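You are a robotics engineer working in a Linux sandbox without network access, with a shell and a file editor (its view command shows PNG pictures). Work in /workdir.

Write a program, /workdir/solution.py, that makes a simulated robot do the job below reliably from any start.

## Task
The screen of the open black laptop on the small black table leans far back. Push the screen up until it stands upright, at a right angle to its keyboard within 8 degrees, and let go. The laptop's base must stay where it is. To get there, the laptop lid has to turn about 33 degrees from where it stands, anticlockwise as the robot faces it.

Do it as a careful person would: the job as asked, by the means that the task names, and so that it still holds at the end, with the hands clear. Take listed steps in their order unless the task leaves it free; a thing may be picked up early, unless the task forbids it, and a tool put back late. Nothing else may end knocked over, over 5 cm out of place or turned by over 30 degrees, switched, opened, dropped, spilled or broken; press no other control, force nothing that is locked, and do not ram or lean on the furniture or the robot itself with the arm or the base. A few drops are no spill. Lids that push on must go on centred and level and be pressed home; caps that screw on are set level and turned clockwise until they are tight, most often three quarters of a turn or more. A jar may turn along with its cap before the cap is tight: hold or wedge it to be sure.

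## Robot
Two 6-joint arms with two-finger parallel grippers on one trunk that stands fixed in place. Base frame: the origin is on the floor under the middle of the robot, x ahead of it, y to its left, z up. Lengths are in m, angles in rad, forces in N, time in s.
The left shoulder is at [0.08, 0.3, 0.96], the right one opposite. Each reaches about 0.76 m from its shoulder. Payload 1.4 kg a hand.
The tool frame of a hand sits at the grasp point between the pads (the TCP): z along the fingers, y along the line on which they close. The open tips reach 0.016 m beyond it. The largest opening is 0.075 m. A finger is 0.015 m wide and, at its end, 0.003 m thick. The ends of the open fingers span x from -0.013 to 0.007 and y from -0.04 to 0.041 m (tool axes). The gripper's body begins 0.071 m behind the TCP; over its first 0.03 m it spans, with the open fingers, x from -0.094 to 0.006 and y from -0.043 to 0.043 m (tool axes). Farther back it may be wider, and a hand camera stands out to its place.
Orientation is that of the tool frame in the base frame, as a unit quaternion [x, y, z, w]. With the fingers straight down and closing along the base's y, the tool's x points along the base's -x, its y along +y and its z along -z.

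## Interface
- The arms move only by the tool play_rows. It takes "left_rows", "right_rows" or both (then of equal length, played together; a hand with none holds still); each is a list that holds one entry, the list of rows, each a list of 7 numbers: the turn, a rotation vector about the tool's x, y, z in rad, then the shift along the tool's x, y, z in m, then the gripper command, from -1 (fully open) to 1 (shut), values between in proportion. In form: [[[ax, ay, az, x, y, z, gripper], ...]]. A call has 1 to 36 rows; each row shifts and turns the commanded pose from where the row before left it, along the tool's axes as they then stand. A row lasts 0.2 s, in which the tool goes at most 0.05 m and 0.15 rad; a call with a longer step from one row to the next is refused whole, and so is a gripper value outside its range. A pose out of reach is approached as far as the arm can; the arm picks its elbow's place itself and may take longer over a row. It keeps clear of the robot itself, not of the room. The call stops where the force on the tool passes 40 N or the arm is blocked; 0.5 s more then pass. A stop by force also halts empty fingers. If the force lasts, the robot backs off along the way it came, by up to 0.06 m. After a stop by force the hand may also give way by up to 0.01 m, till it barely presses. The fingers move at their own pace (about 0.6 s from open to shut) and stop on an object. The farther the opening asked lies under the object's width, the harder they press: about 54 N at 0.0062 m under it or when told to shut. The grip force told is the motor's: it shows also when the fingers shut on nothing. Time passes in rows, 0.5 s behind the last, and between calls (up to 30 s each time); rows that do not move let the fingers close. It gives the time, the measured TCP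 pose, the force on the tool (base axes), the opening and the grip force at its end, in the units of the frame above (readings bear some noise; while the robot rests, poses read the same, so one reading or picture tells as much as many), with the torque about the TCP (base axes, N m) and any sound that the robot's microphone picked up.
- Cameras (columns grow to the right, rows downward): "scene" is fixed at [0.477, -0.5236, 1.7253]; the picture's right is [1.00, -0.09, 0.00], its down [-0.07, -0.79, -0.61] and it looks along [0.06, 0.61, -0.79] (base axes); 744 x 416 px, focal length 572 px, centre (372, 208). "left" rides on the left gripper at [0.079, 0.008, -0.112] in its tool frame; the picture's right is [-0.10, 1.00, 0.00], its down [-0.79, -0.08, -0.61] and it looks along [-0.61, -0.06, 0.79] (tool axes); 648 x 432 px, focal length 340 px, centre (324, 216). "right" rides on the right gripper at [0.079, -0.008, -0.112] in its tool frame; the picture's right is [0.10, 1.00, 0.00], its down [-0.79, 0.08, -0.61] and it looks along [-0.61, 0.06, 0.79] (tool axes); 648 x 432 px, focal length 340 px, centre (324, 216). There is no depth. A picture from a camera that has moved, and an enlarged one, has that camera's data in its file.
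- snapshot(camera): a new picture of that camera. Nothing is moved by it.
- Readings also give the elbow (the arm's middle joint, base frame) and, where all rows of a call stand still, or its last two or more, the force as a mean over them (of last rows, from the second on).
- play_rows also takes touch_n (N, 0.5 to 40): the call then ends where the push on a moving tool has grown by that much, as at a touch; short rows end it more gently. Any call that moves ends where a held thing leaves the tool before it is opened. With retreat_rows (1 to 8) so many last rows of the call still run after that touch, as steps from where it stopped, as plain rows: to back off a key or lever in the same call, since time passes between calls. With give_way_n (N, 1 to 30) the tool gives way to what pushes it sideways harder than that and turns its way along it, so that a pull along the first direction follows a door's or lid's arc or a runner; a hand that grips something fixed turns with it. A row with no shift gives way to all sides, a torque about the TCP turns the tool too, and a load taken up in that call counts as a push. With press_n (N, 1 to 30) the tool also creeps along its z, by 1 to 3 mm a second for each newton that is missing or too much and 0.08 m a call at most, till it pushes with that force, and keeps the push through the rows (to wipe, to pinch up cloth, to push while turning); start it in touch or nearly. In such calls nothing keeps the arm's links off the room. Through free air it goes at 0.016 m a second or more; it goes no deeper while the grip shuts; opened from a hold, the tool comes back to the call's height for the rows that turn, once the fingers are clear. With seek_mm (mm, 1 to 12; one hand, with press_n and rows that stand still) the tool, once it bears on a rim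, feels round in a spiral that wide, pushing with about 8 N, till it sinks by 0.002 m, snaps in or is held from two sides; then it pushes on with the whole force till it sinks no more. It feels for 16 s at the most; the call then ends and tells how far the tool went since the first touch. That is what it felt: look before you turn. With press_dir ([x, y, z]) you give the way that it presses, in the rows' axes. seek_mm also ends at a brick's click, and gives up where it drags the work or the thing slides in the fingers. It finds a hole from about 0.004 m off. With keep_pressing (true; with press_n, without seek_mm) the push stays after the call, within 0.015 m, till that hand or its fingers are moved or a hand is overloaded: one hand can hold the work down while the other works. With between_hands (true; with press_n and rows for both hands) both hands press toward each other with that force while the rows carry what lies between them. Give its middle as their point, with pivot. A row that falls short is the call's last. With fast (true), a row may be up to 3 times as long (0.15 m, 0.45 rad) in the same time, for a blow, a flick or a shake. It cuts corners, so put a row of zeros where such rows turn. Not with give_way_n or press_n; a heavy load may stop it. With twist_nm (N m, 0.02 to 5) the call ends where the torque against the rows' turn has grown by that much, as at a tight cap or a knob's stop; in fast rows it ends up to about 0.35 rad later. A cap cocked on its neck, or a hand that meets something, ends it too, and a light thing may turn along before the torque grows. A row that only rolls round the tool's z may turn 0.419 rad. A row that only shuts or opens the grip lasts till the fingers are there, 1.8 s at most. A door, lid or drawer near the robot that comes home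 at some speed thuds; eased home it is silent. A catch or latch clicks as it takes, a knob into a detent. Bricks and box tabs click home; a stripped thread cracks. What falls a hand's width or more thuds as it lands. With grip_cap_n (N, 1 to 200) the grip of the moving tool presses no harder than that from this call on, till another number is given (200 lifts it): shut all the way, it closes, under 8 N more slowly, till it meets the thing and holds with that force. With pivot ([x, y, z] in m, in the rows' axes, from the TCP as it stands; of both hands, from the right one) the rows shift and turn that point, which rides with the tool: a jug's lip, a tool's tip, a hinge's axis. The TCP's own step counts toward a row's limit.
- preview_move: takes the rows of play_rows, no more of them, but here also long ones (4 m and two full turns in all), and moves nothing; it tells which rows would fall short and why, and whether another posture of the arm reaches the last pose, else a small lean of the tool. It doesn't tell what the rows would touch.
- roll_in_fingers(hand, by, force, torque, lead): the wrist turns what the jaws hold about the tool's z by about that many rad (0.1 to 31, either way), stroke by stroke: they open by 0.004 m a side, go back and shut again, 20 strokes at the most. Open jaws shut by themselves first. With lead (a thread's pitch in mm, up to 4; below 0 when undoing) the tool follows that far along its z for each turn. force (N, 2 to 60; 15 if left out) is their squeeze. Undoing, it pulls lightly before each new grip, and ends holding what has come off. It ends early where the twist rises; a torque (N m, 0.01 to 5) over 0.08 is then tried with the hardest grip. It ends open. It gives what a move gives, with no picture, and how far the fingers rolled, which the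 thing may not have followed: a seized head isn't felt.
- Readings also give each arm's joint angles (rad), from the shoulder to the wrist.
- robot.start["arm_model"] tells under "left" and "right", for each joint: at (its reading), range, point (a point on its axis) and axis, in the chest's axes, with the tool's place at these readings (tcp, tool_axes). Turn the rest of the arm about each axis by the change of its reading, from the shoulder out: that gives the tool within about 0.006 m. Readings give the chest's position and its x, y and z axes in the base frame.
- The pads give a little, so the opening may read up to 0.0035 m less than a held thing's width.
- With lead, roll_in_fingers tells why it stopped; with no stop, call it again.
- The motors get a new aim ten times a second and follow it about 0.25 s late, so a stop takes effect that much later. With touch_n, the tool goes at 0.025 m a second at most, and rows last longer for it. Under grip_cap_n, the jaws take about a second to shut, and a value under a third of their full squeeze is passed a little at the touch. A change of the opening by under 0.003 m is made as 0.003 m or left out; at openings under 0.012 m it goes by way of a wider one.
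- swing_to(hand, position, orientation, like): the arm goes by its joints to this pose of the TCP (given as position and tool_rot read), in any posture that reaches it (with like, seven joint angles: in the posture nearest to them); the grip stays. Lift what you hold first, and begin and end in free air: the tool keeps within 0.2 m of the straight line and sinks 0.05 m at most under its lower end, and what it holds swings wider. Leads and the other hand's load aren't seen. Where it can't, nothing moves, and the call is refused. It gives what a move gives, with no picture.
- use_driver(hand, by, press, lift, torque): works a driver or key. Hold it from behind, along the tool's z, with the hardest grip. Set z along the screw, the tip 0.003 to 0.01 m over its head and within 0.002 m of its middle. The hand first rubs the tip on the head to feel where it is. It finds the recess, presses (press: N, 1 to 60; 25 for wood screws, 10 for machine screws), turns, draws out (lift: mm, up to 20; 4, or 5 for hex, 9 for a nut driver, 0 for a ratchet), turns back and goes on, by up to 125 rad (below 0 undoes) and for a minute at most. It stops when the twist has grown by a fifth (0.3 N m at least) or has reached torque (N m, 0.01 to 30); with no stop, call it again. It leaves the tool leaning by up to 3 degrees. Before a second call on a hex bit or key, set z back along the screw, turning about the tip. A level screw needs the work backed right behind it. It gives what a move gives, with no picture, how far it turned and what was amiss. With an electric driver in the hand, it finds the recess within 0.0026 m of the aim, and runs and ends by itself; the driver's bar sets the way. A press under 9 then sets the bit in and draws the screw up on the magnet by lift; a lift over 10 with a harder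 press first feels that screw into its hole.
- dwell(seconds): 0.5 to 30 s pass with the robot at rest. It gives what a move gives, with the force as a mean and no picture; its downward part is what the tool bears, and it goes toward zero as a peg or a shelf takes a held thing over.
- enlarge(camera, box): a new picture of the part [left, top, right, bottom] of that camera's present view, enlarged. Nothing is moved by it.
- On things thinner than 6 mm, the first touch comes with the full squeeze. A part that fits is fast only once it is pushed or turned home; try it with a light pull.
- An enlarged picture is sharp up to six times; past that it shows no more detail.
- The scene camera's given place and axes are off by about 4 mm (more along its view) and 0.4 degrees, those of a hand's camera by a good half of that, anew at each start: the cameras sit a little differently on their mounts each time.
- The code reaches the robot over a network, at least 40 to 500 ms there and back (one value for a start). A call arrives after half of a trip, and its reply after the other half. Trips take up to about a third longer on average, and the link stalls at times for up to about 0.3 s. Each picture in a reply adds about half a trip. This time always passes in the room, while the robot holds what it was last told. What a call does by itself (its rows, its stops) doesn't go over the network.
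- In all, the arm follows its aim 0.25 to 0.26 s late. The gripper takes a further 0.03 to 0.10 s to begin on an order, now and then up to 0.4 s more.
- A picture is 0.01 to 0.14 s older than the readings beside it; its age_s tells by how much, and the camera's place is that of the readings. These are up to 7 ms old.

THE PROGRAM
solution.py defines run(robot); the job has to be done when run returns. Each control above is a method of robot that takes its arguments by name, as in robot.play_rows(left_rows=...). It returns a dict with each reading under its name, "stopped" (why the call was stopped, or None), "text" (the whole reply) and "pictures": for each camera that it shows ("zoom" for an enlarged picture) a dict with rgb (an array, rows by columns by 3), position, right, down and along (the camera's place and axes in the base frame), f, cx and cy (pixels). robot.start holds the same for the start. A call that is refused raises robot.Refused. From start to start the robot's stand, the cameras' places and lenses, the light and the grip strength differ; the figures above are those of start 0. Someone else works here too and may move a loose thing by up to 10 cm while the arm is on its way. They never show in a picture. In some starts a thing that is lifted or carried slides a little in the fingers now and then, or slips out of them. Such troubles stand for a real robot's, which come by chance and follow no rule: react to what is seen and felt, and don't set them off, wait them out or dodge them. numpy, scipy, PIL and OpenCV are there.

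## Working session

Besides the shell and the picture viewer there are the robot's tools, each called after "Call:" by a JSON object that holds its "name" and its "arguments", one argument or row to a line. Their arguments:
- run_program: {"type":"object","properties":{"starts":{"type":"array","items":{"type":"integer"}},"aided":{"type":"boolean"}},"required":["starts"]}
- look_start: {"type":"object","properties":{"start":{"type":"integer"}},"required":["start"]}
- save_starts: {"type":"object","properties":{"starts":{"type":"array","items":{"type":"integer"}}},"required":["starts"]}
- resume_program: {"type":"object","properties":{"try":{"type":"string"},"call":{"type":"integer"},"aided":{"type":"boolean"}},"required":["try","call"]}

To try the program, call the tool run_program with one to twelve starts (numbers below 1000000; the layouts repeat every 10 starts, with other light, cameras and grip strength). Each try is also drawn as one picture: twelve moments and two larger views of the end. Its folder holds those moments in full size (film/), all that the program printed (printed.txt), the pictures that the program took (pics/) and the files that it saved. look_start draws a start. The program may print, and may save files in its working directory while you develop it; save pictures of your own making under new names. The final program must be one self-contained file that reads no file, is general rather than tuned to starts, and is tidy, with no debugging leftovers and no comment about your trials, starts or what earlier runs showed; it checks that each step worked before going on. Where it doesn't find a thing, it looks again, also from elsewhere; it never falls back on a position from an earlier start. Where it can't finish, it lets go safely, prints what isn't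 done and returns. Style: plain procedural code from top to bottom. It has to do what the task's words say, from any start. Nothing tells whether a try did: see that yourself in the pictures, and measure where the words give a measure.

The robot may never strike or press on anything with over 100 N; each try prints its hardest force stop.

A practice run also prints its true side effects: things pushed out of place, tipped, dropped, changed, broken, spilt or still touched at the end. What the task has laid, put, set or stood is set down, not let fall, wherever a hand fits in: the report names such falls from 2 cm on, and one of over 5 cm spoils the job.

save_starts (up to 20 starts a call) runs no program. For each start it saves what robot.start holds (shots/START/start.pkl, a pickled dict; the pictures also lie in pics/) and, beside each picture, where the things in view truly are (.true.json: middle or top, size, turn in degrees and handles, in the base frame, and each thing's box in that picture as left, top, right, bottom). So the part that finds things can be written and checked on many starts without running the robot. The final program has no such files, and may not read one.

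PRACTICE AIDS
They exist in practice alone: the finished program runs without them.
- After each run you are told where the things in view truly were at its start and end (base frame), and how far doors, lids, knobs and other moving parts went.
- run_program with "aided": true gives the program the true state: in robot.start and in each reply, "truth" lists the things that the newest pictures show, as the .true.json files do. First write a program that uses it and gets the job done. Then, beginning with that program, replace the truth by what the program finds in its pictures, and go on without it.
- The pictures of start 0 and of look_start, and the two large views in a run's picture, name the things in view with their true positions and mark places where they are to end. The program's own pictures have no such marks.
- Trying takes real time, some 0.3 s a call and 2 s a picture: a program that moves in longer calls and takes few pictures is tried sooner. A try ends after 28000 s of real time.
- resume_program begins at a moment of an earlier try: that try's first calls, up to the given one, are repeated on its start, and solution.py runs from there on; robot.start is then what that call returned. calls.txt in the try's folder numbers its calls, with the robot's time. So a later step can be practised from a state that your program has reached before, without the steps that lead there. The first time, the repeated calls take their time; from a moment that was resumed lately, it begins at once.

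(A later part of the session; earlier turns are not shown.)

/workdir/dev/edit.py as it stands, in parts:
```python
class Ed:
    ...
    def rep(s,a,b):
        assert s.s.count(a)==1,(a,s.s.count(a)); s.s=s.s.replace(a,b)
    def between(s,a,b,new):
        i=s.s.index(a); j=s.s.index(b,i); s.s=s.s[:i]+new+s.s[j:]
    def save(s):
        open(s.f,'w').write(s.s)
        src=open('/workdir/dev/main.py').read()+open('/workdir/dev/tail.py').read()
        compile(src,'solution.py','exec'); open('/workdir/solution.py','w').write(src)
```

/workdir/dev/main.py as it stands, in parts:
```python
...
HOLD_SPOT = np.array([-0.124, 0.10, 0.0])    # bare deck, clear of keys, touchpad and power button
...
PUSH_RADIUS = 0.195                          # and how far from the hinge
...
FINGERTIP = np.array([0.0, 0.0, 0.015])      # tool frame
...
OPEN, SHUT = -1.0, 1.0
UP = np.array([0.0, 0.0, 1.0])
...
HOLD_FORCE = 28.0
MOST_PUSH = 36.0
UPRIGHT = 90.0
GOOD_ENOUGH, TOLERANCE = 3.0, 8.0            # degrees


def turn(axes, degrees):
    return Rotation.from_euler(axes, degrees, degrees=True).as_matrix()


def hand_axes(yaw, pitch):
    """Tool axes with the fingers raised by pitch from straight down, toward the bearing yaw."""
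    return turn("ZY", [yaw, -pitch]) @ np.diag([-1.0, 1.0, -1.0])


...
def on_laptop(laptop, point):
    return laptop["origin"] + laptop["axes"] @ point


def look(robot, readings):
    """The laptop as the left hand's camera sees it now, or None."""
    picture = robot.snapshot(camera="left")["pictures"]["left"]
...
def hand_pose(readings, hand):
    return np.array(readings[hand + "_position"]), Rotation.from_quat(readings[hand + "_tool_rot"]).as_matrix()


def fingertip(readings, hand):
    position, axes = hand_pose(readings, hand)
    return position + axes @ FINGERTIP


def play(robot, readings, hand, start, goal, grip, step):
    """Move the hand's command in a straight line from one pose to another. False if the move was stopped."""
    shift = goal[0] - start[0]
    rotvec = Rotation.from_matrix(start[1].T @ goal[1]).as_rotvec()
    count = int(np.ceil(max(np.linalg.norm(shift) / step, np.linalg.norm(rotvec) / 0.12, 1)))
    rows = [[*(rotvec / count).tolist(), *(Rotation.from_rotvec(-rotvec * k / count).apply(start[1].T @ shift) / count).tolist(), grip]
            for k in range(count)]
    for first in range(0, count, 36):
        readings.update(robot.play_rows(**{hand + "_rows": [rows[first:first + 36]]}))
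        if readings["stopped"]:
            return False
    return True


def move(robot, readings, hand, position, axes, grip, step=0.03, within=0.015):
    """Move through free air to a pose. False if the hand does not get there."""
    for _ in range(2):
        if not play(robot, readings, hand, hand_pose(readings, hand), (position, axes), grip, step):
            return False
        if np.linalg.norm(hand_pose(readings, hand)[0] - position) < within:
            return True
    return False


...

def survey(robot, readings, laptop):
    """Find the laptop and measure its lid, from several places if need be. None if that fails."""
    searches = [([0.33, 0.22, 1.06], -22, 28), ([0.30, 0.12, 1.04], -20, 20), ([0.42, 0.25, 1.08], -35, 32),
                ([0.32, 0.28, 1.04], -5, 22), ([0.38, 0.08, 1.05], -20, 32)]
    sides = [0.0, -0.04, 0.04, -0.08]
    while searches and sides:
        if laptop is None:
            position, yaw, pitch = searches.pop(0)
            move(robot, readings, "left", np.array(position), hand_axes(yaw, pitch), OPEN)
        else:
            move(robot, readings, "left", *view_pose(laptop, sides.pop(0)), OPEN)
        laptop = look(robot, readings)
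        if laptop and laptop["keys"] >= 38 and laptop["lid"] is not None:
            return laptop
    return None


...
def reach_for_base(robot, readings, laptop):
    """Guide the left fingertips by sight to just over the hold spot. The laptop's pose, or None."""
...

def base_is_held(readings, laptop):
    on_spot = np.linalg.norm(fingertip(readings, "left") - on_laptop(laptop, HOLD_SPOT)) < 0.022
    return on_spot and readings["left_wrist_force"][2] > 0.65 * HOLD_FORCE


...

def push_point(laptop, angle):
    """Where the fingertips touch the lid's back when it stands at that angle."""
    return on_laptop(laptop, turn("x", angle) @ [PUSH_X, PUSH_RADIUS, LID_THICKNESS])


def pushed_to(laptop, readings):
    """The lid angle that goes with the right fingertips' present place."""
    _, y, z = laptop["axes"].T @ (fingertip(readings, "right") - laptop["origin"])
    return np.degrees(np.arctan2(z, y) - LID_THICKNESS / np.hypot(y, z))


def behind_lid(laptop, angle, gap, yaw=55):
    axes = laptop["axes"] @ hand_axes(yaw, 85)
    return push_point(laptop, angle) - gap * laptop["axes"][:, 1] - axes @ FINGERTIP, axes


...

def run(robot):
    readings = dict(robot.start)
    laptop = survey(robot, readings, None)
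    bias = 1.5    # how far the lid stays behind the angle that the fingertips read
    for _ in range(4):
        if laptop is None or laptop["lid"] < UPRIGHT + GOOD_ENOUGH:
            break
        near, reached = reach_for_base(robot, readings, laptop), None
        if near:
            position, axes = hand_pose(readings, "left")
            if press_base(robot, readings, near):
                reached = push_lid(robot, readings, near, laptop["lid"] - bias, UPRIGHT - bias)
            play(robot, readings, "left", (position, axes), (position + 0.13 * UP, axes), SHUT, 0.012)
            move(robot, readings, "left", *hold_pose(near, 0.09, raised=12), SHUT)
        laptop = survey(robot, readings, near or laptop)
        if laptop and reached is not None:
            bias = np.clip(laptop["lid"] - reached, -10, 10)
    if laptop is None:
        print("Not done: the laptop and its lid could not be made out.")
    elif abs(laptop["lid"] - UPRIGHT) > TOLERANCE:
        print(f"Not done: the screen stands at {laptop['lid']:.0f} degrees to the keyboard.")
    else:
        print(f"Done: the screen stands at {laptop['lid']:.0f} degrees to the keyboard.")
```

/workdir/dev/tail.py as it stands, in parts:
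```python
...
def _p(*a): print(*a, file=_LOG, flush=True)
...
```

```bash
cd /workdir && python3 dev/summ.py runs/009_* && cat runs/009_start3/log.txt && cat runs/009_start14/log.txt && ls runs/009_start3 runs/009_start3/pics && cat dev/edit.py dev/summ.py
```

```text
009_start14 looks 4 none 0 minkeys 44 fmax 21.1 Fread 21 rmin 0.171 last (88.2, 0.173, -0.099) lid [123.9, 123.6, 90.6] guard 0 stop 0 | T 123.9->90.5 move [0. 0. 0.] yaw 0.0 tilt 0.0 err [-2. -1. -3.]
009_start3 looks 4 none 0 minkeys 44 fmax 18.6 Fread 22 rmin 0.166 last (88.2, 0.168, -0.1) lid [124.6, 123.9, 92.4] guard 0 stop 0 | T 124.1->92.0 move [0. 0. 0.] yaw 0.0 tilt 0.0 err [ 4. -9. -5.]
009_start6 looks 4 none 0 minkeys 44 fmax 8.2 Fread 9 rmin 0.185 last (88.0, 0.187, -0.089) lid [125.6, 124.7, 92.1] guard 0 stop 0 | T 124.8->91.6 move [0. 0. 0.] yaw 0.0 tilt 0.0 err [  2. -11.  12.]
009_start7 looks 4 none 0 minkeys 44 fmax 18.2 Fread 19 rmin 0.166 last (87.0, 0.169, -0.098) lid [124.8, 91.6] guard 0 stop 0 | T 124.1->91.1 move [0. 0. 0.] yaw 0.0 tilt 0.0 err [ 3. -5.  3.]
2.2 l n=7 [0.3297, 0.2214, 1.0572] F [-0.9, 1.9, -4.0] LF -4.0    T 124.1 [0.63, -0.054, 0.763] 0 0
LOOK ([0.6332, -0.06, 0.759], -1.6, 44, 124.6)  T 124.1 [0.63, -0.054, 0.763] 0 0
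7.1 l n=11 [0.5047, 0.0504, 0.8878] F [-5.6, 3.1, 0.2] LF 0.2    T 124.1 [0.63, -0.054, 0.763] 0 0
LOOK ([0.6347, -0.0624, 0.7583], -1.6, 44, 123.9)  T 124.1 [0.63, -0.054, 0.763] 0 0
10.1 l n=3 [0.5145, 0.0407, 0.8152] F [2.5, -0.3, 2.8] LF 2.8    T 124.1 [0.63, -0.054, 0.763] 0 0
LOOK ([0.634, -0.0632, 0.7582], -1.5, 44, None)  T 124.1 [0.63, -0.054, 0.763] 0 0
14.0 l n=6 [0.5053, 0.0421, 0.7831] F [-5.7, 3.2, 1.2] LF 1.2    T 124.1 [0.63, -0.054, 0.763] 0 0
18.9 l n=18 [0.506, 0.0397, 0.7699] F [-11.0, 9.8, 23.5] LF 23.5    T 124.2 [0.63, -0.054, 0.763] 0 0
23.4 l n=18 [0.5061, 0.0395, 0.7686] F [-12.0, 11.8, 27.8] LF 27.8    T 124.2 [0.63, -0.054, 0.763] 0 0
27.8 r n=13 [0.5062, -0.2692, 0.9237] F [-0.4, 0.3, 4.0] LF 29.0    T 124.2 [0.63, -0.054, 0.763] 0 0
29.8 r n=4 [0.5391, -0.2172, 0.9176] F [-4.0, -1.2, -2.0] LF 28.1    T 124.2 [0.63, -0.054, 0.763] 0 0
     angle 130.8 r 0.214 x -0.082 Ltip [-0.129, 0.094, -0.003]
31.8 r n=5 [0.5401, -0.1898, 0.9133] F [-4.1, -0.3, 2.6] LF 28.8    T 124.2 [0.63, -0.054, 0.763] 0 0
     angle 125.4 r 0.193 x -0.082 Ltip [-0.129, 0.094, -0.003]
        force 0.0 give 5.0 aim 125.8
33.5 r n=4 [0.5402, -0.1788, 0.9109] F [-0.1, -1.1, -3.9] LF 28.4    T 124.2 [0.63, -0.054, 0.763] 0 0
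     angle 123.1 r 0.185 x -0.082 Ltip [-0.129, 0.094, -0.003]
        force 1.9 give 4.9 aim 120.4
35.1 r n=3 [0.5392, -0.1775, 0.911] F [0.7, -5.5, -2.7] LF 28.8    T 124.2 [0.63, -0.054, 0.763] 0 0
     angle 122.8 r 0.184 x -0.083 Ltip [-0.129, 0.094, -0.003]
        force 5.2 give 4.83 aim 118.1
36.7 r n=3 [0.5388, -0.1762, 0.9122] F [2.0, -9.7, -6.7] LF 28.7    T 124.2 [0.63, -0.054, 0.763] 0 0
     angle 122.3 r 0.184 x -0.084 Ltip [-0.129, 0.094, -0.003]
        force 8.3 give 4.81 aim 117.8
38.4 r n=3 [0.5383, -0.1751, 0.9127] F [0.5, -11.0, -7.4] LF 28.2    T 124.1 [0.63, -0.054, 0.763] 0 0
     angle 121.9 r 0.184 x -0.084 Ltip [-0.129, 0.094, -0.003]
        force 11.6 give 4.78 aim 117.3
40.0 r n=3 [0.5381, -0.172, 0.9143] F [0.6, -14.3, -8.3] LF 28.6    T 123.5 [0.63, -0.054, 0.763] 0 0
     angle 120.8 r 0.184 x -0.085 Ltip [-0.129, 0.094, -0.003]
        force 14.4 give 4.75 aim 116.9
41.7 r n=3 [0.5341, -0.1625, 0.9126] F [3.6, -13.9, -10.6] LF 28.5    T 121.5 [0.63, -0.054, 0.763] 0 0
     angle 118.4 r 0.177 x -0.089 Ltip [-0.129, 0.094, -0.003]
        force 16.3 give 4.71 aim 115.8
43.3 r n=3 [0.5309, -0.1518, 0.9102] F [4.2, -15.9, -14.2] LF 28.5    T 119.3 [0.63, -0.054, 0.763] 0 0
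     angle 115.7 r 0.17 x -0.093 Ltip [-0.129, 0.094, -0.003]
        force 18.0 give 4.65 aim 113.4
45.0 r n=3 [0.5281, -0.1394, 0.9144] F [0.7, -15.8, -7.4] LF 29.0    T 114.9 [0.63, -0.054, 0.763] 0 0
     angle 111.2 r 0.168 x -0.096 Ltip [-0.129, 0.094, -0.003]
        force 18.4 give 4.51 aim 110.7
46.6 r n=3 [0.5267, -0.1258, 0.917] F [-0.1, -15.8, -9.9] LF 28.3    T 110.4 [0.63, -0.054, 0.763] 0 0
     angle 106.5 r 0.166 x -0.098 Ltip [-0.129, 0.094, -0.003]
        force 18.6 give 4.36 aim 106.2
48.3 r n=3 [0.5264, -0.1087, 0.9227] F [0.5, -15.0, -7.9] LF 27.7    T 104.2 [0.63, -0.054, 0.763] 0 0
     angle 100.3 r 0.167 x -0.099 Ltip [-0.129, 0.094, -0.004]
        force 17.6 give 4.18 aim 101.5
50.2 r n=4 [0.5261, -0.0908, 0.9264] F [-4.5, -17.2, -4.4] LF 28.5    T 98.0 [0.63, -0.054, 0.763] 0 0
     angle 94.0 r 0.167 x -0.099 Ltip [-0.129, 0.094, -0.004]
        force 16.6 give 3.98 aim 95.3
51.9 r n=3 [0.5262, -0.0737, 0.9282] F [-4.3, -16.1, -0.3] LF 27.1    T 92.0 [0.63, -0.054, 0.763] 0 0
     angle 88.2 r 0.168 x -0.1 Ltip [-0.129, 0.094, -0.004]
        force 14.8 give 3.88 aim 90.2
54.4 r n=7 [0.5376, -0.106, 0.9424] F [-0.5, 1.7, -2.2] LF 29.4    T 92.0 [0.63, -0.054, 0.763] 0 0
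56.3 r n=4 [0.5117, -0.1873, 0.96] F [6.3, 0.3, -2.9] LF 28.4    T 92.0 [0.63, -0.054, 0.763] 0 0
59.5 l n=11 [0.5021, 0.046, 0.8024] F [0.4, 0.7, -2.1] LF -2.1    T 92.0 [0.63, -0.054, 0.763] 0 0
61.2 l n=3 [0.5108, 0.0446, 0.865] F [7.4, -2.2, -0.2] LF -0.2    T 92.0 [0.63, -0.054, 0.763] 0 0
64.0 l n=9 [0.3858, 0.1583, 1.0673] F [0.9, 0.0, -2.6] LF -2.6    T 92.0 [0.63, -0.054, 0.763] 0 0
LOOK ([0.6396, -0.0538, 0.7591], -1.1, 44, 92.4)  T 92.0 [0.63, -0.054, 0.763] 0 0
2.0 l n=7 [0.3342, 0.2198, 1.0574] F [1.1, -0.7, -2.2] LF -2.2    T 123.9 [0.53, -0.004, 0.763] 0 0
LOOK ([0.5302, -0.0061, 0.759], -1.0, 44, 123.9)  T 123.9 [0.53, -0.004, 0.763] 0 0
5.2 l n=8 [0.3993, 0.1027, 0.8883] F [-4.2, 2.0, 0.9] LF 0.9    T 123.9 [0.53, -0.004, 0.763] 0 0
LOOK ([0.5288, -0.0051, 0.7607], -0.8, 44, 123.6)  T 123.9 [0.53, -0.004, 0.763] 0 0
7.3 l n=3 [0.4059, 0.0978, 0.8169] F [0.3, 1.2, 3.2] LF 3.2    T 123.9 [0.53, -0.004, 0.763] 0 0
LOOK ([0.5277, -0.0054, 0.7603], -0.8, 44, None)  T 123.9 [0.53, -0.004, 0.763] 0 0
10.3 l n=6 [0.3995, 0.0987, 0.784] F [-7.0, 1.6, 2.8] LF 2.8    T 123.9 [0.53, -0.004, 0.763] 0 0
14.5 l n=18 [0.3994, 0.0982, 0.7736] F [-7.1, 9.3, 27.4] LF 27.4    T 123.9 [0.53, -0.004, 0.763] 0 0
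17.9 r n=13 [0.4042, -0.2133, 0.9247] F [-2.3, 0.5, 6.1] LF 26.9    T 123.9 [0.53, -0.004, 0.763] 0 0
19.3 r n=4 [0.4328, -0.1552, 0.9245] F [-2.7, -1.2, -0.5] LF 28.1    T 123.9 [0.53, -0.004, 0.763] 0 0
     angle 128.8 r 0.214 x -0.084 Ltip [-0.129, 0.097, -0.001]
20.9 r n=5 [0.4351, -0.1286, 0.916] F [-4.3, -1.7, 3.6] LF 28.1    T 123.9 [0.53, -0.004, 0.763] 0 0
     angle 124.2 r 0.191 x -0.083 Ltip [-0.129, 0.097, -0.001]
        force 0.3 give 4.35 aim 123.8
22.2 r n=3 [0.4361, -0.122, 0.9151] F [-0.6, -4.7, -4.3] LF 28.7    T 123.9 [0.53, -0.004, 0.763] 0 0
     angle 122.7 r 0.186 x -0.081 Ltip [-0.129, 0.097, -0.001]
        force 3.1 give 4.27 aim 119.2
23.4 r n=3 [0.4355, -0.1211, 0.9157] F [-3.8, -8.7, -6.1] LF 28.4    T 123.9 [0.53, -0.004, 0.763] 0 0
     angle 122.4 r 0.186 x -0.082 Ltip [-0.129, 0.097, -0.001]
        force 6.9 give 4.21 aim 117.7
24.8 r n=4 [0.435, -0.1193, 0.9161] F [-2.2, -12.8, -6.2] LF 27.5    T 123.9 [0.53, -0.004, 0.763] 0 0
     angle 121.9 r 0.185 x -0.083 Ltip [-0.129, 0.097, -0.001]
        force 10.6 give 4.18 aim 117.4
26.0 r n=3 [0.4345, -0.1142, 0.92] F [2.3, -15.0, -10.2] LF 27.8    T 122.6 [0.53, -0.004, 0.763] 0 0
     angle 119.9 r 0.186 x -0.083 Ltip [-0.129, 0.097, -0.001]
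        force 13.0 give 4.13 aim 116.9
27.2 r n=3 [0.4348, -0.1065, 0.9247] F [2.8, -14.1, -9.3] LF 27.5    T 120.4 [0.53, -0.004, 0.763] 0 0
     angle 117.1 r 0.186 x -0.083 Ltip [-0.129, 0.097, -0.001]
        force 14.8 give 4.04 aim 114.9
28.4 r n=3 [0.4316, -0.0978, 0.9237] F [-1.5, -15.5, -6.1] LF 28.0    T 118.4 [0.53, -0.004, 0.763] 0 0
     angle 114.8 r 0.181 x -0.086 Ltip [-0.129, 0.097, -0.001]
        force 17.2 give 3.99 aim 112.1
29.7 r n=3 [0.4254, -0.0879, 0.9196] F [-2.7, -15.4, -9.0] LF 28.1    T 116.3 [0.53, -0.004, 0.763] 0 0
     angle 112.5 r 0.173 x -0.093 Ltip [-0.129, 0.097, -0.001]
        force 19.5 give 3.92 aim 109.8
30.9 r n=3 [0.425, -0.0783, 0.9243] F [2.5, -17.7, -9.1] LF 28.4    T 112.7 [0.53, -0.004, 0.763] 0 0
     angle 108.9 r 0.173 x -0.094 Ltip [-0.129, 0.097, -0.001]
        force 20.8 give 3.76 aim 107.5
32.1 r n=3 [0.4217, -0.0644, 0.9268] F [0.1, -18.8, -8.8] LF 28.3    T 107.8 [0.53, -0.004, 0.763] 0 0
     angle 104.2 r 0.171 x -0.097 Ltip [-0.129, 0.097, -0.001]
        force 21.1 give 3.53 aim 103.9
33.3 r n=3 [0.4215, -0.047, 0.9319] F [0.4, -17.6, -6.4] LF 29.0    T 101.3 [0.53, -0.004, 0.763] 0 0
     angle 98.1 r 0.172 x -0.098 Ltip [-0.129, 0.097, -0.001]
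        force 20.0 give 3.29 aim 99.2
34.7 r n=4 [0.4209, -0.0299, 0.9346] F [-0.9, -17.8, -2.5] LF 28.9    T 95.1 [0.53, -0.004, 0.763] 0 0
     angle 92.4 r 0.173 x -0.099 Ltip [-0.129, 0.097, -0.001]
        force 19.2 give 3.05 aim 93.1
35.9 r n=3 [0.4209, -0.0173, 0.9353] F [-4.2, -19.1, -0.2] LF 28.9    T 90.5 [0.53, -0.004, 0.763] 0 0
     angle 88.2 r 0.173 x -0.099 Ltip [-0.129, 0.097, -0.001]
        force 17.5 give 2.9 aim 89.7
38.0 r n=7 [0.4329, -0.0521, 0.9416] F [4.4, 3.3, -3.1] LF 28.3    T 90.5 [0.53, -0.004, 0.763] 0 0
39.6 r n=4 [0.4017, -0.1319, 0.9546] F [3.6, 0.2, 1.4] LF 28.7    T 90.5 [0.53, -0.004, 0.763] 0 0
42.4 l n=11 [0.3974, 0.099, 0.8435] F [-1.2, 0.5, -2.7] LF -2.7    T 90.5 [0.53, -0.004, 0.763] 0 0
43.6 l n=3 [0.403, 0.1007, 0.8674] F [6.3, -1.6, 0.7] LF 0.7    T 90.5 [0.53, -0.004, 0.763] 0 0
46.0 l n=9 [0.2774, 0.2122, 1.069] F [-1.1, -1.1, -2.7] LF -2.7    T 90.5 [0.53, -0.004, 0.763] 0 0
LOOK ([0.5329, -0.0029, 0.7599], -0.7, 44, 90.6)  T 90.5 [0.53, -0.004, 0.763] 0 0
runs/009_start3:
calls.txt
film
film.png
log.txt
pics
printed.txt
solution.py

runs/009_start3/pics:
000_left.json
000_left.png
000_right.json
000_right.png
000_scene.json
000_scene.png
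002_left.json
002_left.png
005_left.json
005_left.png
007_left.json
007_left.png
013_left.json
013_left.png
040_left.json
040_left.png
class Ed:
    def __init__(s,f='/workdir/dev/main.py'): s.f=f; s.s=open(f).read()
    def rep(s,a,b):
        assert s.s.count(a)==1,(a,s.s.count(a)); s.s=s.s.replace(a,b)
    def between(s,a,b,new):
        i=s.s.index(a); j=s.s.index(b,i); s.s=s.s[:i]+new+s.s[j:]
    def save(s):
        open(s.f,'w').write(s.s)
        src=open('/workdir/dev/main.py').read()+open('/workdir/dev/tail.py').read()
        compile(src,'solution.py','exec'); open('/workdir/solution.py','w').write(src)
import sys,re,numpy as np
for d in sys.argv[1:]:
    s=open(d+'/log.txt').read()
    f=[float(x) for x in re.findall(r'force ([-\d.]+)',s)]
    r=[(float(a),float(b),float(c)) for a,b,c in re.findall(r'angle ([-\d.]+) r ([-\d.]+) x ([-\d.]+)',s)]
    Fy=[np.linalg.norm(eval(x)) for x in re.findall(r' r n=\d+ \[.*?\] F (\[.*?\])',s)]
    T=[(float(a),*eval(b),float(c),float(e)) for a,b,c,e in re.findall(r' T ([\d.]+) (\[.*?\]) (-?\d+) (\d+)',s)]
    L=re.findall(r'LOOK (.*?\))',s); L=[eval(l) for l in L]
    out=f"{d[5:]} looks {len(L)} none {s.count('LOOK None')} minkeys {min(l[2] for l in L)} fmax {max(f,default=0)} Fread {max(Fy,default=0):.0f} rmin {min((x[1] for x in r),default=0)} last {r[-1] if r else None} lid {[l[3] for l in L if l[3]]} guard {s.count('out of reach')} stop {len(re.findall('stopped|blocked|force on',s))}"
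    if T:
        T=np.array(T); out+=f" | T {T[0,0]}->{T[-1,0]} move {np.abs(T[:,1:4]-T[0,1:4]).max(0)*1000} yaw {np.abs(T[:,4]).max()} tilt {T[:,5].max()} err {np.round(1000*(np.array(L[2][0])-T[0,1:4]))}"
    print(out)
```

View /workdir/runs/009_start3/film.png

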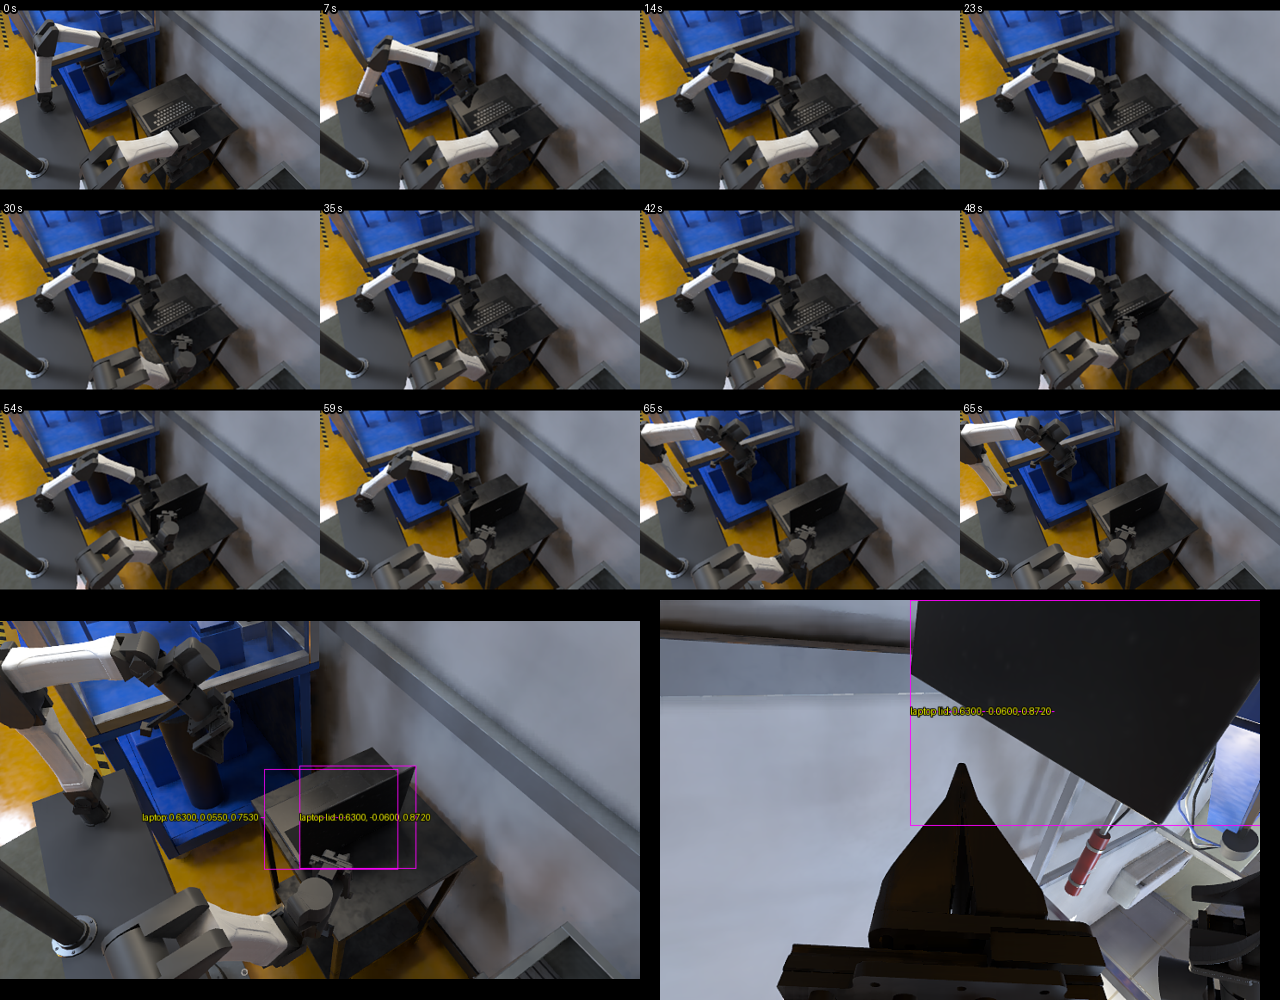

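View /workdir/runs/009_start3/pics/013_left.png

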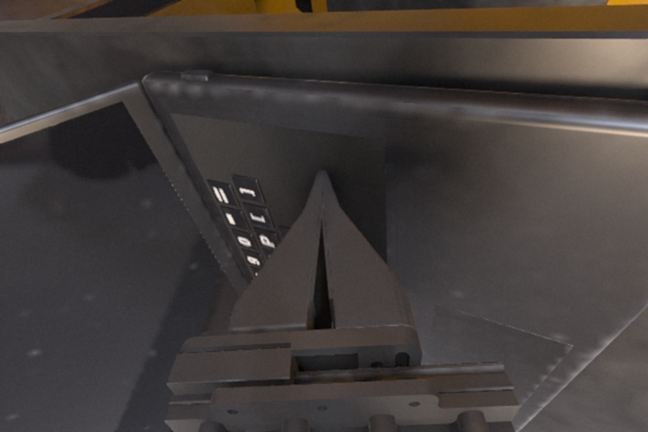

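```bash
cd /workdir && cat runs/009_start3/printed.txt; cat runs/009_start3/calls.txt | cut -c1-200 | head -60
```

```text
Done: the screen stands at 92 degrees to the keyboard.
1 2.2 s play_rows
2 2.8 s snapshot
3 7.1 s play_rows
4 7.6 s snapshot
5 10.1 s play_rows
6 10.9 s snapshot
7 14.0 s play_rows
8 18.9 s play_rows
9 23.4 s play_rows
10 23.9 s snapshot
11 27.8 s play_rows
12 29.8 s play_rows
13 31.8 s play_rows
14 33.5 s play_rows
15 35.1 s play_rows
16 36.7 s play_rows
17 38.4 s play_rows
18 40.0 s play_rows
19 41.7 s play_rows
20 43.3 s play_rows
21 45.0 s play_rows
22 46.6 s play_rows
23 48.3 s play_rows
24 50.2 s play_rows
25 51.9 s play_rows
26 54.4 s play_rows
27 56.3 s play_rows
28 59.5 s play_rows
29 61.2 s play_rows
30 64.0 s play_rows
31 64.5 s snapshot
```

```bash
cd /workdir && cp dev/main.py dev/main_009.py && cat > /tmp/e.py <<'EOF'
import sys; sys.path.insert(0,'/workdir/dev')
from edit import Ed
e=Ed()
e.rep('''UPRIGHT = 90.0
GOOD_ENOUGH, TOLERANCE = 3.0, 8.0            # degrees
''','''LEANING, UPRIGHT = 123.0, 90.0               # degrees between lid and keyboard
GOOD_ENOUGH, TOLERANCE = 4.0, 8.0
''')
e.rep('''def play(robot, readings, hand, start, goal, grip, step):
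''','''def play_rows(robot, readings, hand, rows, **options):
    """Play rows with one hand and keep the new readings. False if the call was stopped or refused."""
    try:
        readings.update(robot.play_rows(**{hand + "_rows": [rows]}, **options))
    except robot.Refused:
        return False
    return not readings["stopped"]


def play(robot, readings, hand, start, goal, grip, step):
''')
e.between('''    rows = [[*(rotvec / count)''','''def move(''','''    shifts = [Rotation.from_rotvec(-rotvec * k / count).apply(start[1].T @ shift) / count for k in range(count)]
    rows = [[*(rotvec / count).tolist(), *row.tolist(), grip] for row in shifts]
    return all(play_rows(robot, readings, hand, rows[first:first + 36]) for first in range(0, count, 36))


''')
e.between('def survey(','    searches =','''def survey(robot, readings, laptop, expected):
    """Find the laptop and measure its lid, from several places if need be. None if that fails.

    A lid angle counts once it agrees with the expected one or with that from another place.
    """
''')
e.rep('''    sides = [0.0, -0.04, 0.04, -0.08]
''','''    sides, angles = [0.0, -0.04, 0.04, -0.08], [expected]
''')
e.rep('''            return laptop
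    return None


def hold_pose''','''            if any(abs(laptop["lid"] - angle) < 6 for angle in angles):
                return laptop
            angles.append(laptop["lid"])
    return None


def hold_pose''')
e.between('def base_is_held','def push_point','''def base_is_held(readings, spot, within):
    """Whether the left fingertips press firmly, no farther than that from the spot."""
    on_spot = np.linalg.norm(fingertip(readings, "left") - spot) < within
    return on_spot and readings["left_wrist_force"][2] > 0.65 * HOLD_FORCE


def press_base(robot, readings, laptop):
    """Press the left fingertips on the deck and keep pressing. False if the hold is not good."""
    downward = hand_pose(readings, "left")[1].T @ -UP
    for _ in range(3):
        if not play_rows(robot, readings, "left", [[0, 0, 0, 0, 0, 0, SHUT]] * 18, press_n=HOLD_FORCE,
                         press_dir=downward.tolist(), keep_pressing=True):
            return False
        if readings["left_wrist_force"][2] > HOLD_FORCE - 3:
            break
    return base_is_held(readings, on_laptop(laptop, HOLD_SPOT), 0.025)


def let_go_of_base(robot, readings, laptop):
    """Take the push off the deck straight upward, then lift the left hand clear."""
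    position, axes = hand_pose(readings, "left")
    play(robot, readings, "left", (position, axes), (position + 0.13 * UP, axes), SHUT, 0.012)
    move(robot, readings, "left", *hold_pose(laptop, 0.09, raised=12), SHUT)


''')
e.s=e.s[:e.s.index('def behind_lid')]+'''def behind_lid(laptop, angle, gap):
    """The right hand, its fingers level and their tips that far behind the lid."""
    axes = laptop["axes"] @ hand_axes(55, 85)
    return push_point(laptop, angle) - gap * laptop["axes"][:, 1] - axes @ FINGERTIP, axes


def clear_of_lid(laptop, angle):
    """The right hand well behind the lid, on its way there or back."""
    axes = laptop["axes"] @ hand_axes(30, 85)
    return push_point(laptop, angle) + laptop["axes"] @ [-0.03, -0.10, 0.0] - axes @ FINGERTIP, axes


def push_lid(robot, readings, laptop, goal):
    """Push the lid in small steps until the fingertips read the goal angle, then back off. The angle they reached."""
    held_at = fingertip(readings, "left")
    command = hand_pose(readings, "right")
    angle, force = pushed_to(laptop, readings), 0.0
    for _ in range(30):
        if angle < goal + 0.7 or force > MOST_PUSH or not base_is_held(readings, held_at, 0.008):
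            break
        aim = angle - np.clip(0.7 * (angle - goal), 1.0, 5.0)
        pose = behind_lid(laptop, aim, 0.0)
        normal = laptop["axes"] @ turn("x", aim) @ -UP
        # Pushing a little toward the hinge as well keeps the base from tipping.
        way = laptop["axes"] @ turn("x", aim) @ [0.0, -0.1, -1.0]
        target = lean_into(robot, readings, "right", pose, force * way)
        if not play(robot, readings, "right", command, target, SHUT, 0.006):
            break
        command, angle = target, pushed_to(laptop, readings)
        # What the fingertips fall short of their aim tells how much more force the hinge needs.
        give = (lean_into(robot, readings, "right", pose, way)[0] - pose[0]) @ normal
        force = max(force + np.radians(angle - aim) * PUSH_RADIUS / give, 0.0)
    command = lean_into(robot, readings, "right", hand_pose(readings, "right"), -np.array(readings["right_wrist_force"]))
    play(robot, readings, "right", command, behind_lid(laptop, angle, 0.04), SHUT, 0.015)
    return angle


def raise_lid(robot, readings, laptop, start, goal):
    """Hold the base, push the lid from start to goal and take both hands away. The angle reached, or None."""
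    reached = None
    if press_base(robot, readings, laptop):
        if (move(robot, readings, "right", *clear_of_lid(laptop, start), SHUT)
                and move(robot, readings, "right", *behind_lid(laptop, start, 0.03), SHUT)):
            reached = push_lid(robot, readings, laptop, goal)
        move(robot, readings, "right", *clear_of_lid(laptop, reached or start), SHUT)
    let_go_of_base(robot, readings, laptop)
    return reached


def run(robot):
    readings = dict(robot.start)
    laptop = survey(robot, readings, None, LEANING)
    lag = 2.5    # degrees by which the lid stays behind the angle that the fingertips read
    base_moved = False
    for _ in range(4):
        if laptop is None or base_moved or laptop["lid"] < UPRIGHT + GOOD_ENOUGH:
            break
        lid = laptop["lid"]
        near = reach_for_base(robot, readings, laptop)
        reached = raise_lid(robot, readings, near, lid - lag, UPRIGHT - lag) if near else None
        laptop = survey(robot, readings, near or laptop, lid if reached is None else reached + lag)
        if laptop and reached is not None:
            lag = np.clip(laptop["lid"] - reached, -10, 10)
            base_moved = np.linalg.norm((laptop["origin"] - near["origin"])[:2]) > 0.03
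    if laptop is None:
        print("Not done: the laptop and its lid could not be made out.")
    elif base_moved:
        print(f"Not done: the base has shifted; the screen stands at {laptop['lid']:.0f} degrees to the keyboard.")
    elif abs(laptop["lid"] - UPRIGHT) > TOLERANCE:
        print(f"Not done: the screen stands at {laptop['lid']:.0f} degrees to the keyboard.")
    else:
        print(f"Done: the screen stands at {laptop['lid']:.0f} degrees to the keyboard.")
'''
t=open('/workdir/dev/tail.py').read()
if '_lean' not in t:
    t=t.replace('def run(robot):','''_lean = lean_into
def lean_into(robot, readings, hand, pose, force):
    if abs(np.linalg.norm(force) - np.hypot(1, 0.1)) > 1e-6: _p("        force", round(float(np.linalg.norm(force)), 1))
    return _lean(robot, readings, hand, pose, force)
def run(robot):''')
    open('/workdir/dev/tail.py','w').write(t)
e.save()
EOF
python3 /tmp/e.py && python3 -m pyflakes dev/main.py 2>/dev/null; wc -l dev/main.py
```

```text
406 dev/main.py
```

Call:
{"name": "run_program", "arguments": {
  "starts": [20,21,22,23,24,25,26,27,28,29,30,31],
  "aided": true
}}

```text
start 20: the program ran to its end; ended at 61 s after 29 calls; force stops 0; side effects: none; picture: runs/010_start20/film.png
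truly, at the start (base frame, m): laptop lid middle [0.63, -0.116, 0.853], turned to 123.7 degrees (shut 0.0, open 125.0); laptop power button middle [0.464, -0.022, 0.754], slid to -0.0 (shut 0.0, open 0.002); laptop middle [0.63, 0.055, 0.753], turned 180.0 degrees
truly, at the end (base frame, m): laptop lid middle [0.63, -0.057, 0.872], turned to 90.5 degrees (shut 0.0, open 125.0); laptop power button middle [0.464, -0.022, 0.754], slid to -0.0 (shut 0.0, open 0.002); laptop middle [0.63, 0.055, 0.753], turned 180.0 degrees
truly, parts that move: laptop lid turns from 0 (shut) to 125 (open) degrees: 123.7 at the start, 90.5 to 123.8 on the way, 90.5 at the end; laptop power button slides from 0 (shut) to 2 (open) mm: -0 at the start, -0 to -0 on the way, -0 at the end
Done: the screen stands at 91 degrees to the keyboard.

start 21: the program ran to its end; ended at 45 s after 29 calls; force stops 0; side effects: none; picture: runs/010_start21/film.png
truly, at the start (base frame, m): laptop lid middle [0.53, -0.067, 0.853], turned to 124.0 degrees (shut 0.0, open 125.0); laptop middle [0.53, 0.105, 0.753], turned 180.0 degrees
truly, at the end (base frame, m): laptop lid middle [0.53, -0.008, 0.872], turned to 90.6 degrees (shut 0.0, open 125.0); laptop power button middle [0.364, 0.028, 0.754], slid to -0.0 (shut 0.0, open 0.002); laptop middle [0.53, 0.105, 0.753], turned -180.0 degrees
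truly, parts that move: laptop lid turns from 0 (shut) to 125 (open) degrees: 124 at the start, 90.6 to 124.1 on the way, 90.6 at the end; laptop power button slides from 0 (shut) to 2 (open) mm: -0 at the start, -0 to -0 on the way, -0 at the end
Done: the screen stands at 91 degrees to the keyboard.

start 22: the program ran to its end; ended at 53 s after 30 calls; force stops 0; side effects: none; picture: runs/010_start22/film.png
truly, at the start (base frame, m): laptop lid middle [0.58, -0.067, 0.853], turned to 124.0 degrees (shut 0.0, open 125.0); laptop middle [0.58, 0.105, 0.753], turned -180.0 degrees
truly, at the end (base frame, m): laptop lid middle [0.58, -0.006, 0.872], turned to 90.0 degrees (shut 0.0, open 125.0); laptop power button middle [0.414, 0.028, 0.754], slid to -0.0 (shut 0.0, open 0.002); laptop middle [0.58, 0.105, 0.753], turned -180.0 degrees
truly, parts that move: laptop lid turns from 0 (shut) to 125 (open) degrees: 124 at the start, 90 to 124.1 on the way, 90 at the end; laptop power button slides from 0 (shut) to 2 (open) mm: -0 at the start, -0 to -0 on the way, -0 at the end
Done: the screen stands at 90 degrees to the keyboard.

start 23: the program ran to its end; ended at 50 s after 29 calls; force stops 0; side effects: none; picture: runs/010_start23/film.png
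truly, at the start (base frame, m): laptop lid middle [0.63, -0.116, 0.853], turned to 123.4 degrees (shut 0.0, open 125.0); laptop power button middle [0.464, -0.022, 0.754], slid to -0.0 (shut 0.0, open 0.002); laptop middle [0.63, 0.055, 0.753], turned 180.0 degrees
truly, at the end (base frame, m): laptop lid middle [0.63, -0.057, 0.872], turned to 90.0 degrees (shut 0.0, open 125.0); laptop middle [0.63, 0.055, 0.753], turned -180.0 degrees
truly, parts that move: laptop lid turns from 0 (shut) to 125 (open) degrees: 123.4 at the start, 90 to 123.5 on the way, 90 at the end; laptop power button slides from 0 (shut) to 2 (open) mm: -0 at the start, -0 to -0 on the way, -0 at the end
Done: the screen stands at 90 degrees to the keyboard.

start 24: the program ran to its end; ended at 41 s after 27 calls; force stops 0; side effects: none; picture: runs/010_start24/film.png
truly, at the start (base frame, m): laptop lid middle [0.53, -0.066, 0.853], turned to 123.7 degrees (shut 0.0, open 125.0); laptop middle [0.53, 0.106, 0.753], turned -180.0 degrees
truly, at the end (base frame, m): laptop lid middle [0.53, -0.003, 0.873], turned to 88.5 degrees (shut 0.0, open 125.0); laptop power button middle [0.364, 0.028, 0.754], slid to -0.0 (shut 0.0, open 0.002); laptop middle [0.53, 0.106, 0.753], turned -180.0 degrees
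truly, parts that move: laptop lid turns from 0 (shut) to 125 (open) degrees: 123.7 at the start, 88.5 to 123.8 on the way, 88.5 at the end; laptop power button slides from 0 (shut) to 2 (open) mm: -0 at the start, -0 to -0 on the way, -0 at the end
Done: the screen stands at 89 degrees to the keyboard.

start 25: the program ran to its end; ended at 56 s after 28 calls; force stops 0; side effects: none; picture: runs/010_start25/film.png
truly, at the start (base frame, m): laptop lid middle [0.58, -0.066, 0.853], turned to 123.2 degrees (shut 0.0, open 125.0); laptop middle [0.58, 0.106, 0.753], turned 180.0 degrees
truly, at the end (base frame, m): laptop lid middle [0.58, -0.012, 0.872], turned to 93.0 degrees (shut 0.0, open 125.0); laptop power button middle [0.414, 0.028, 0.754], slid to -0.0 (shut 0.0, open 0.002); laptop middle [0.58, 0.106, 0.753], turned 180.0 degrees
truly, parts that move: laptop lid turns from 0 (shut) to 125 (open) degrees: 123.2 at the start, 93 to 123.3 on the way, 93 at the end; laptop power button slides from 0 (shut) to 2 (open) mm: -0 at the start, -0 to -0 on the way, -0 at the end
Done: the screen stands at 93 degrees to the keyboard.

start 26: the program ran to its end; ended at 48 s after 28 calls; force stops 0; side effects: none; picture: runs/010_start26/film.png
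truly, at the start (base frame, m): laptop lid middle [0.63, -0.116, 0.853], turned to 123.6 degrees (shut 0.0, open 125.0); laptop power button middle [0.464, -0.022, 0.754], slid to -0.0 (shut 0.0, open 0.002); laptop middle [0.63, 0.056, 0.753], turned -180.0 degrees
truly, at the end (base frame, m): laptop lid middle [0.63, -0.059, 0.872], turned to 91.4 degrees (shut 0.0, open 125.0); laptop power button middle [0.464, -0.022, 0.754], slid to -0.0 (shut 0.0, open 0.002); laptop middle [0.63, 0.056, 0.753], turned -180.0 degrees
truly, parts that move: laptop lid turns from 0 (shut) to 125 (open) degrees: 123.6 at the start, 91.4 to 123.7 on the way, 91.4 at the end; laptop power button slides from 0 (shut) to 2 (open) mm: -0 at the start, -0 to -0 on the way, -0 at the end
Done: the screen stands at 92 degrees to the keyboard.

start 27: the program ran to its end; ended at 45 s after 28 calls; force stops 0; side effects: none; picture: runs/010_start27/film.png
truly, at the start (base frame, m): laptop lid middle [0.53, -0.066, 0.853], turned to 123.2 degrees (shut 0.0, open 125.0); laptop middle [0.53, 0.106, 0.753], turned -180.0 degrees
truly, at the end (base frame, m): laptop lid middle [0.53, -0.006, 0.873], turned to 90.0 degrees (shut 0.0, open 125.0); laptop power button middle [0.364, 0.028, 0.754], slid to -0.0 (shut 0.0, open 0.002); laptop middle [0.53, 0.106, 0.753], turned -180.0 degrees
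truly, parts that move: laptop lid turns from 0 (shut) to 125 (open) degrees: 123.2 at the start, 90 to 123.3 on the way, 90 at the end; laptop power button slides from 0 (shut) to 2 (open) mm: -0 at the start, -0 to -0 on the way, -0 at the end
Done: the screen stands at 90 degrees to the keyboard.

start 28: the program ran to its end; ended at 45 s after 29 calls; force stops 0; side effects: none; picture: runs/010_start28/film.png
truly, at the start (base frame, m): laptop lid middle [0.58, -0.067, 0.853], turned to 123.9 degrees (shut 0.0, open 125.0); laptop middle [0.58, 0.105, 0.753], turned 180.0 degrees; laptop power button middle [0.414, 0.028, 0.754], slid to -0.0 (shut 0.0, open 0.002)
truly, at the end (base frame, m): laptop lid middle [0.58, -0.009, 0.872], turned to 91.2 degrees (shut 0.0, open 125.0); laptop power button middle [0.414, 0.028, 0.754], slid to -0.0 (shut 0.0, open 0.002); laptop middle [0.58, 0.105, 0.753], turned -180.0 degrees
truly, parts that move: laptop lid turns from 0 (shut) to 125 (open) degrees: 123.9 at the start, 91.2 to 123.9 on the way, 91.2 at the end; laptop power button slides from 0 (shut) to 2 (open) mm: -0 at the start, -0 to -0 on the way, -0 at the end
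Done: the screen stands at 91 degrees to the keyboard.

start 29: the program ran to its end; ended at 54 s after 29 calls; force stops 0; side effects: none; picture: runs/010_start29/film.png
truly, at the start (base frame, m): laptop lid middle [0.53, -0.067, 0.853], turned to 124.0 degrees (shut 0.0, open 125.0); laptop middle [0.53, 0.105, 0.753], turned -180.0 degrees
truly, at the end (base frame, m): laptop lid middle [0.53, -0.004, 0.873], turned to 88.8 degrees (shut 0.0, open 125.0); laptop power button middle [0.364, 0.028, 0.754], slid to -0.0 (shut 0.0, open 0.002); laptop middle [0.53, 0.105, 0.753], turned -180.0 degrees
truly, parts that move: laptop lid turns from 0 (shut) to 125 (open) degrees: 124 at the start, 88.8 to 124.1 on the way, 88.8 at the end; laptop power button slides from 0 (shut) to 2 (open) mm: -0 at the start, -0 to -0 on the way, -0 at the end
Done: the screen stands at 89 degrees to the keyboard.

start 30: the program ran to its end; ended at 47 s after 27 calls; force stops 0; side effects: none; picture: runs/010_start30/film.png
truly, at the start (base frame, m): laptop lid middle [0.63, -0.115, 0.854], turned to 123.0 degrees (shut 0.0, open 125.0); laptop power button middle [0.464, -0.022, 0.754], slid to -0.0 (shut 0.0, open 0.002); laptop middle [0.63, 0.056, 0.753], turned -180.0 degrees
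truly, at the end (base frame, m): laptop lid middle [0.63, -0.057, 0.872], turned to 90.6 degrees (shut 0.0, open 125.0); laptop power button middle [0.464, -0.022, 0.754], slid to -0.0 (shut 0.0, open 0.002); laptop middle [0.63, 0.056, 0.753], turned -180.0 degrees
truly, parts that move: laptop lid turns from 0 (shut) to 125 (open) degrees: 123 at the start, 90.6 to 123.2 on the way, 90.6 at the end; laptop power button slides from 0 (shut) to 2 (open) mm: -0 at the start, -0 to -0 on the way, -0 at the end
Done: the screen stands at 91 degrees to the keyboard.

start 31: the program ran to its end; ended at 44 s after 27 calls; force stops 0; side effects: none; picture: runs/010_start31/film.png
truly, at the start (base frame, m): laptop lid middle [0.53, -0.066, 0.853], turned to 123.5 degrees (shut 0.0, open 125.0); laptop middle [0.53, 0.106, 0.753], turned -180.0 degrees
truly, at the end (base frame, m): laptop lid middle [0.53, -0.008, 0.872], turned to 91.3 degrees (shut 0.0, open 125.0); laptop power button middle [0.364, 0.028, 0.754], slid to -0.0 (shut 0.0, open 0.002); laptop middle [0.53, 0.106, 0.753], turned -180.0 degrees
truly, parts that move: laptop lid turns from 0 (shut) to 125 (open) degrees: 123.5 at the start, 91.3 to 123.6 on the way, 91.3 at the end; laptop power button slides from 0 (shut) to 2 (open) mm: -0 at the start, -0 to -0 on the way, -0 at the end
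Done: the screen stands at 91 degrees to the keyboard.
```

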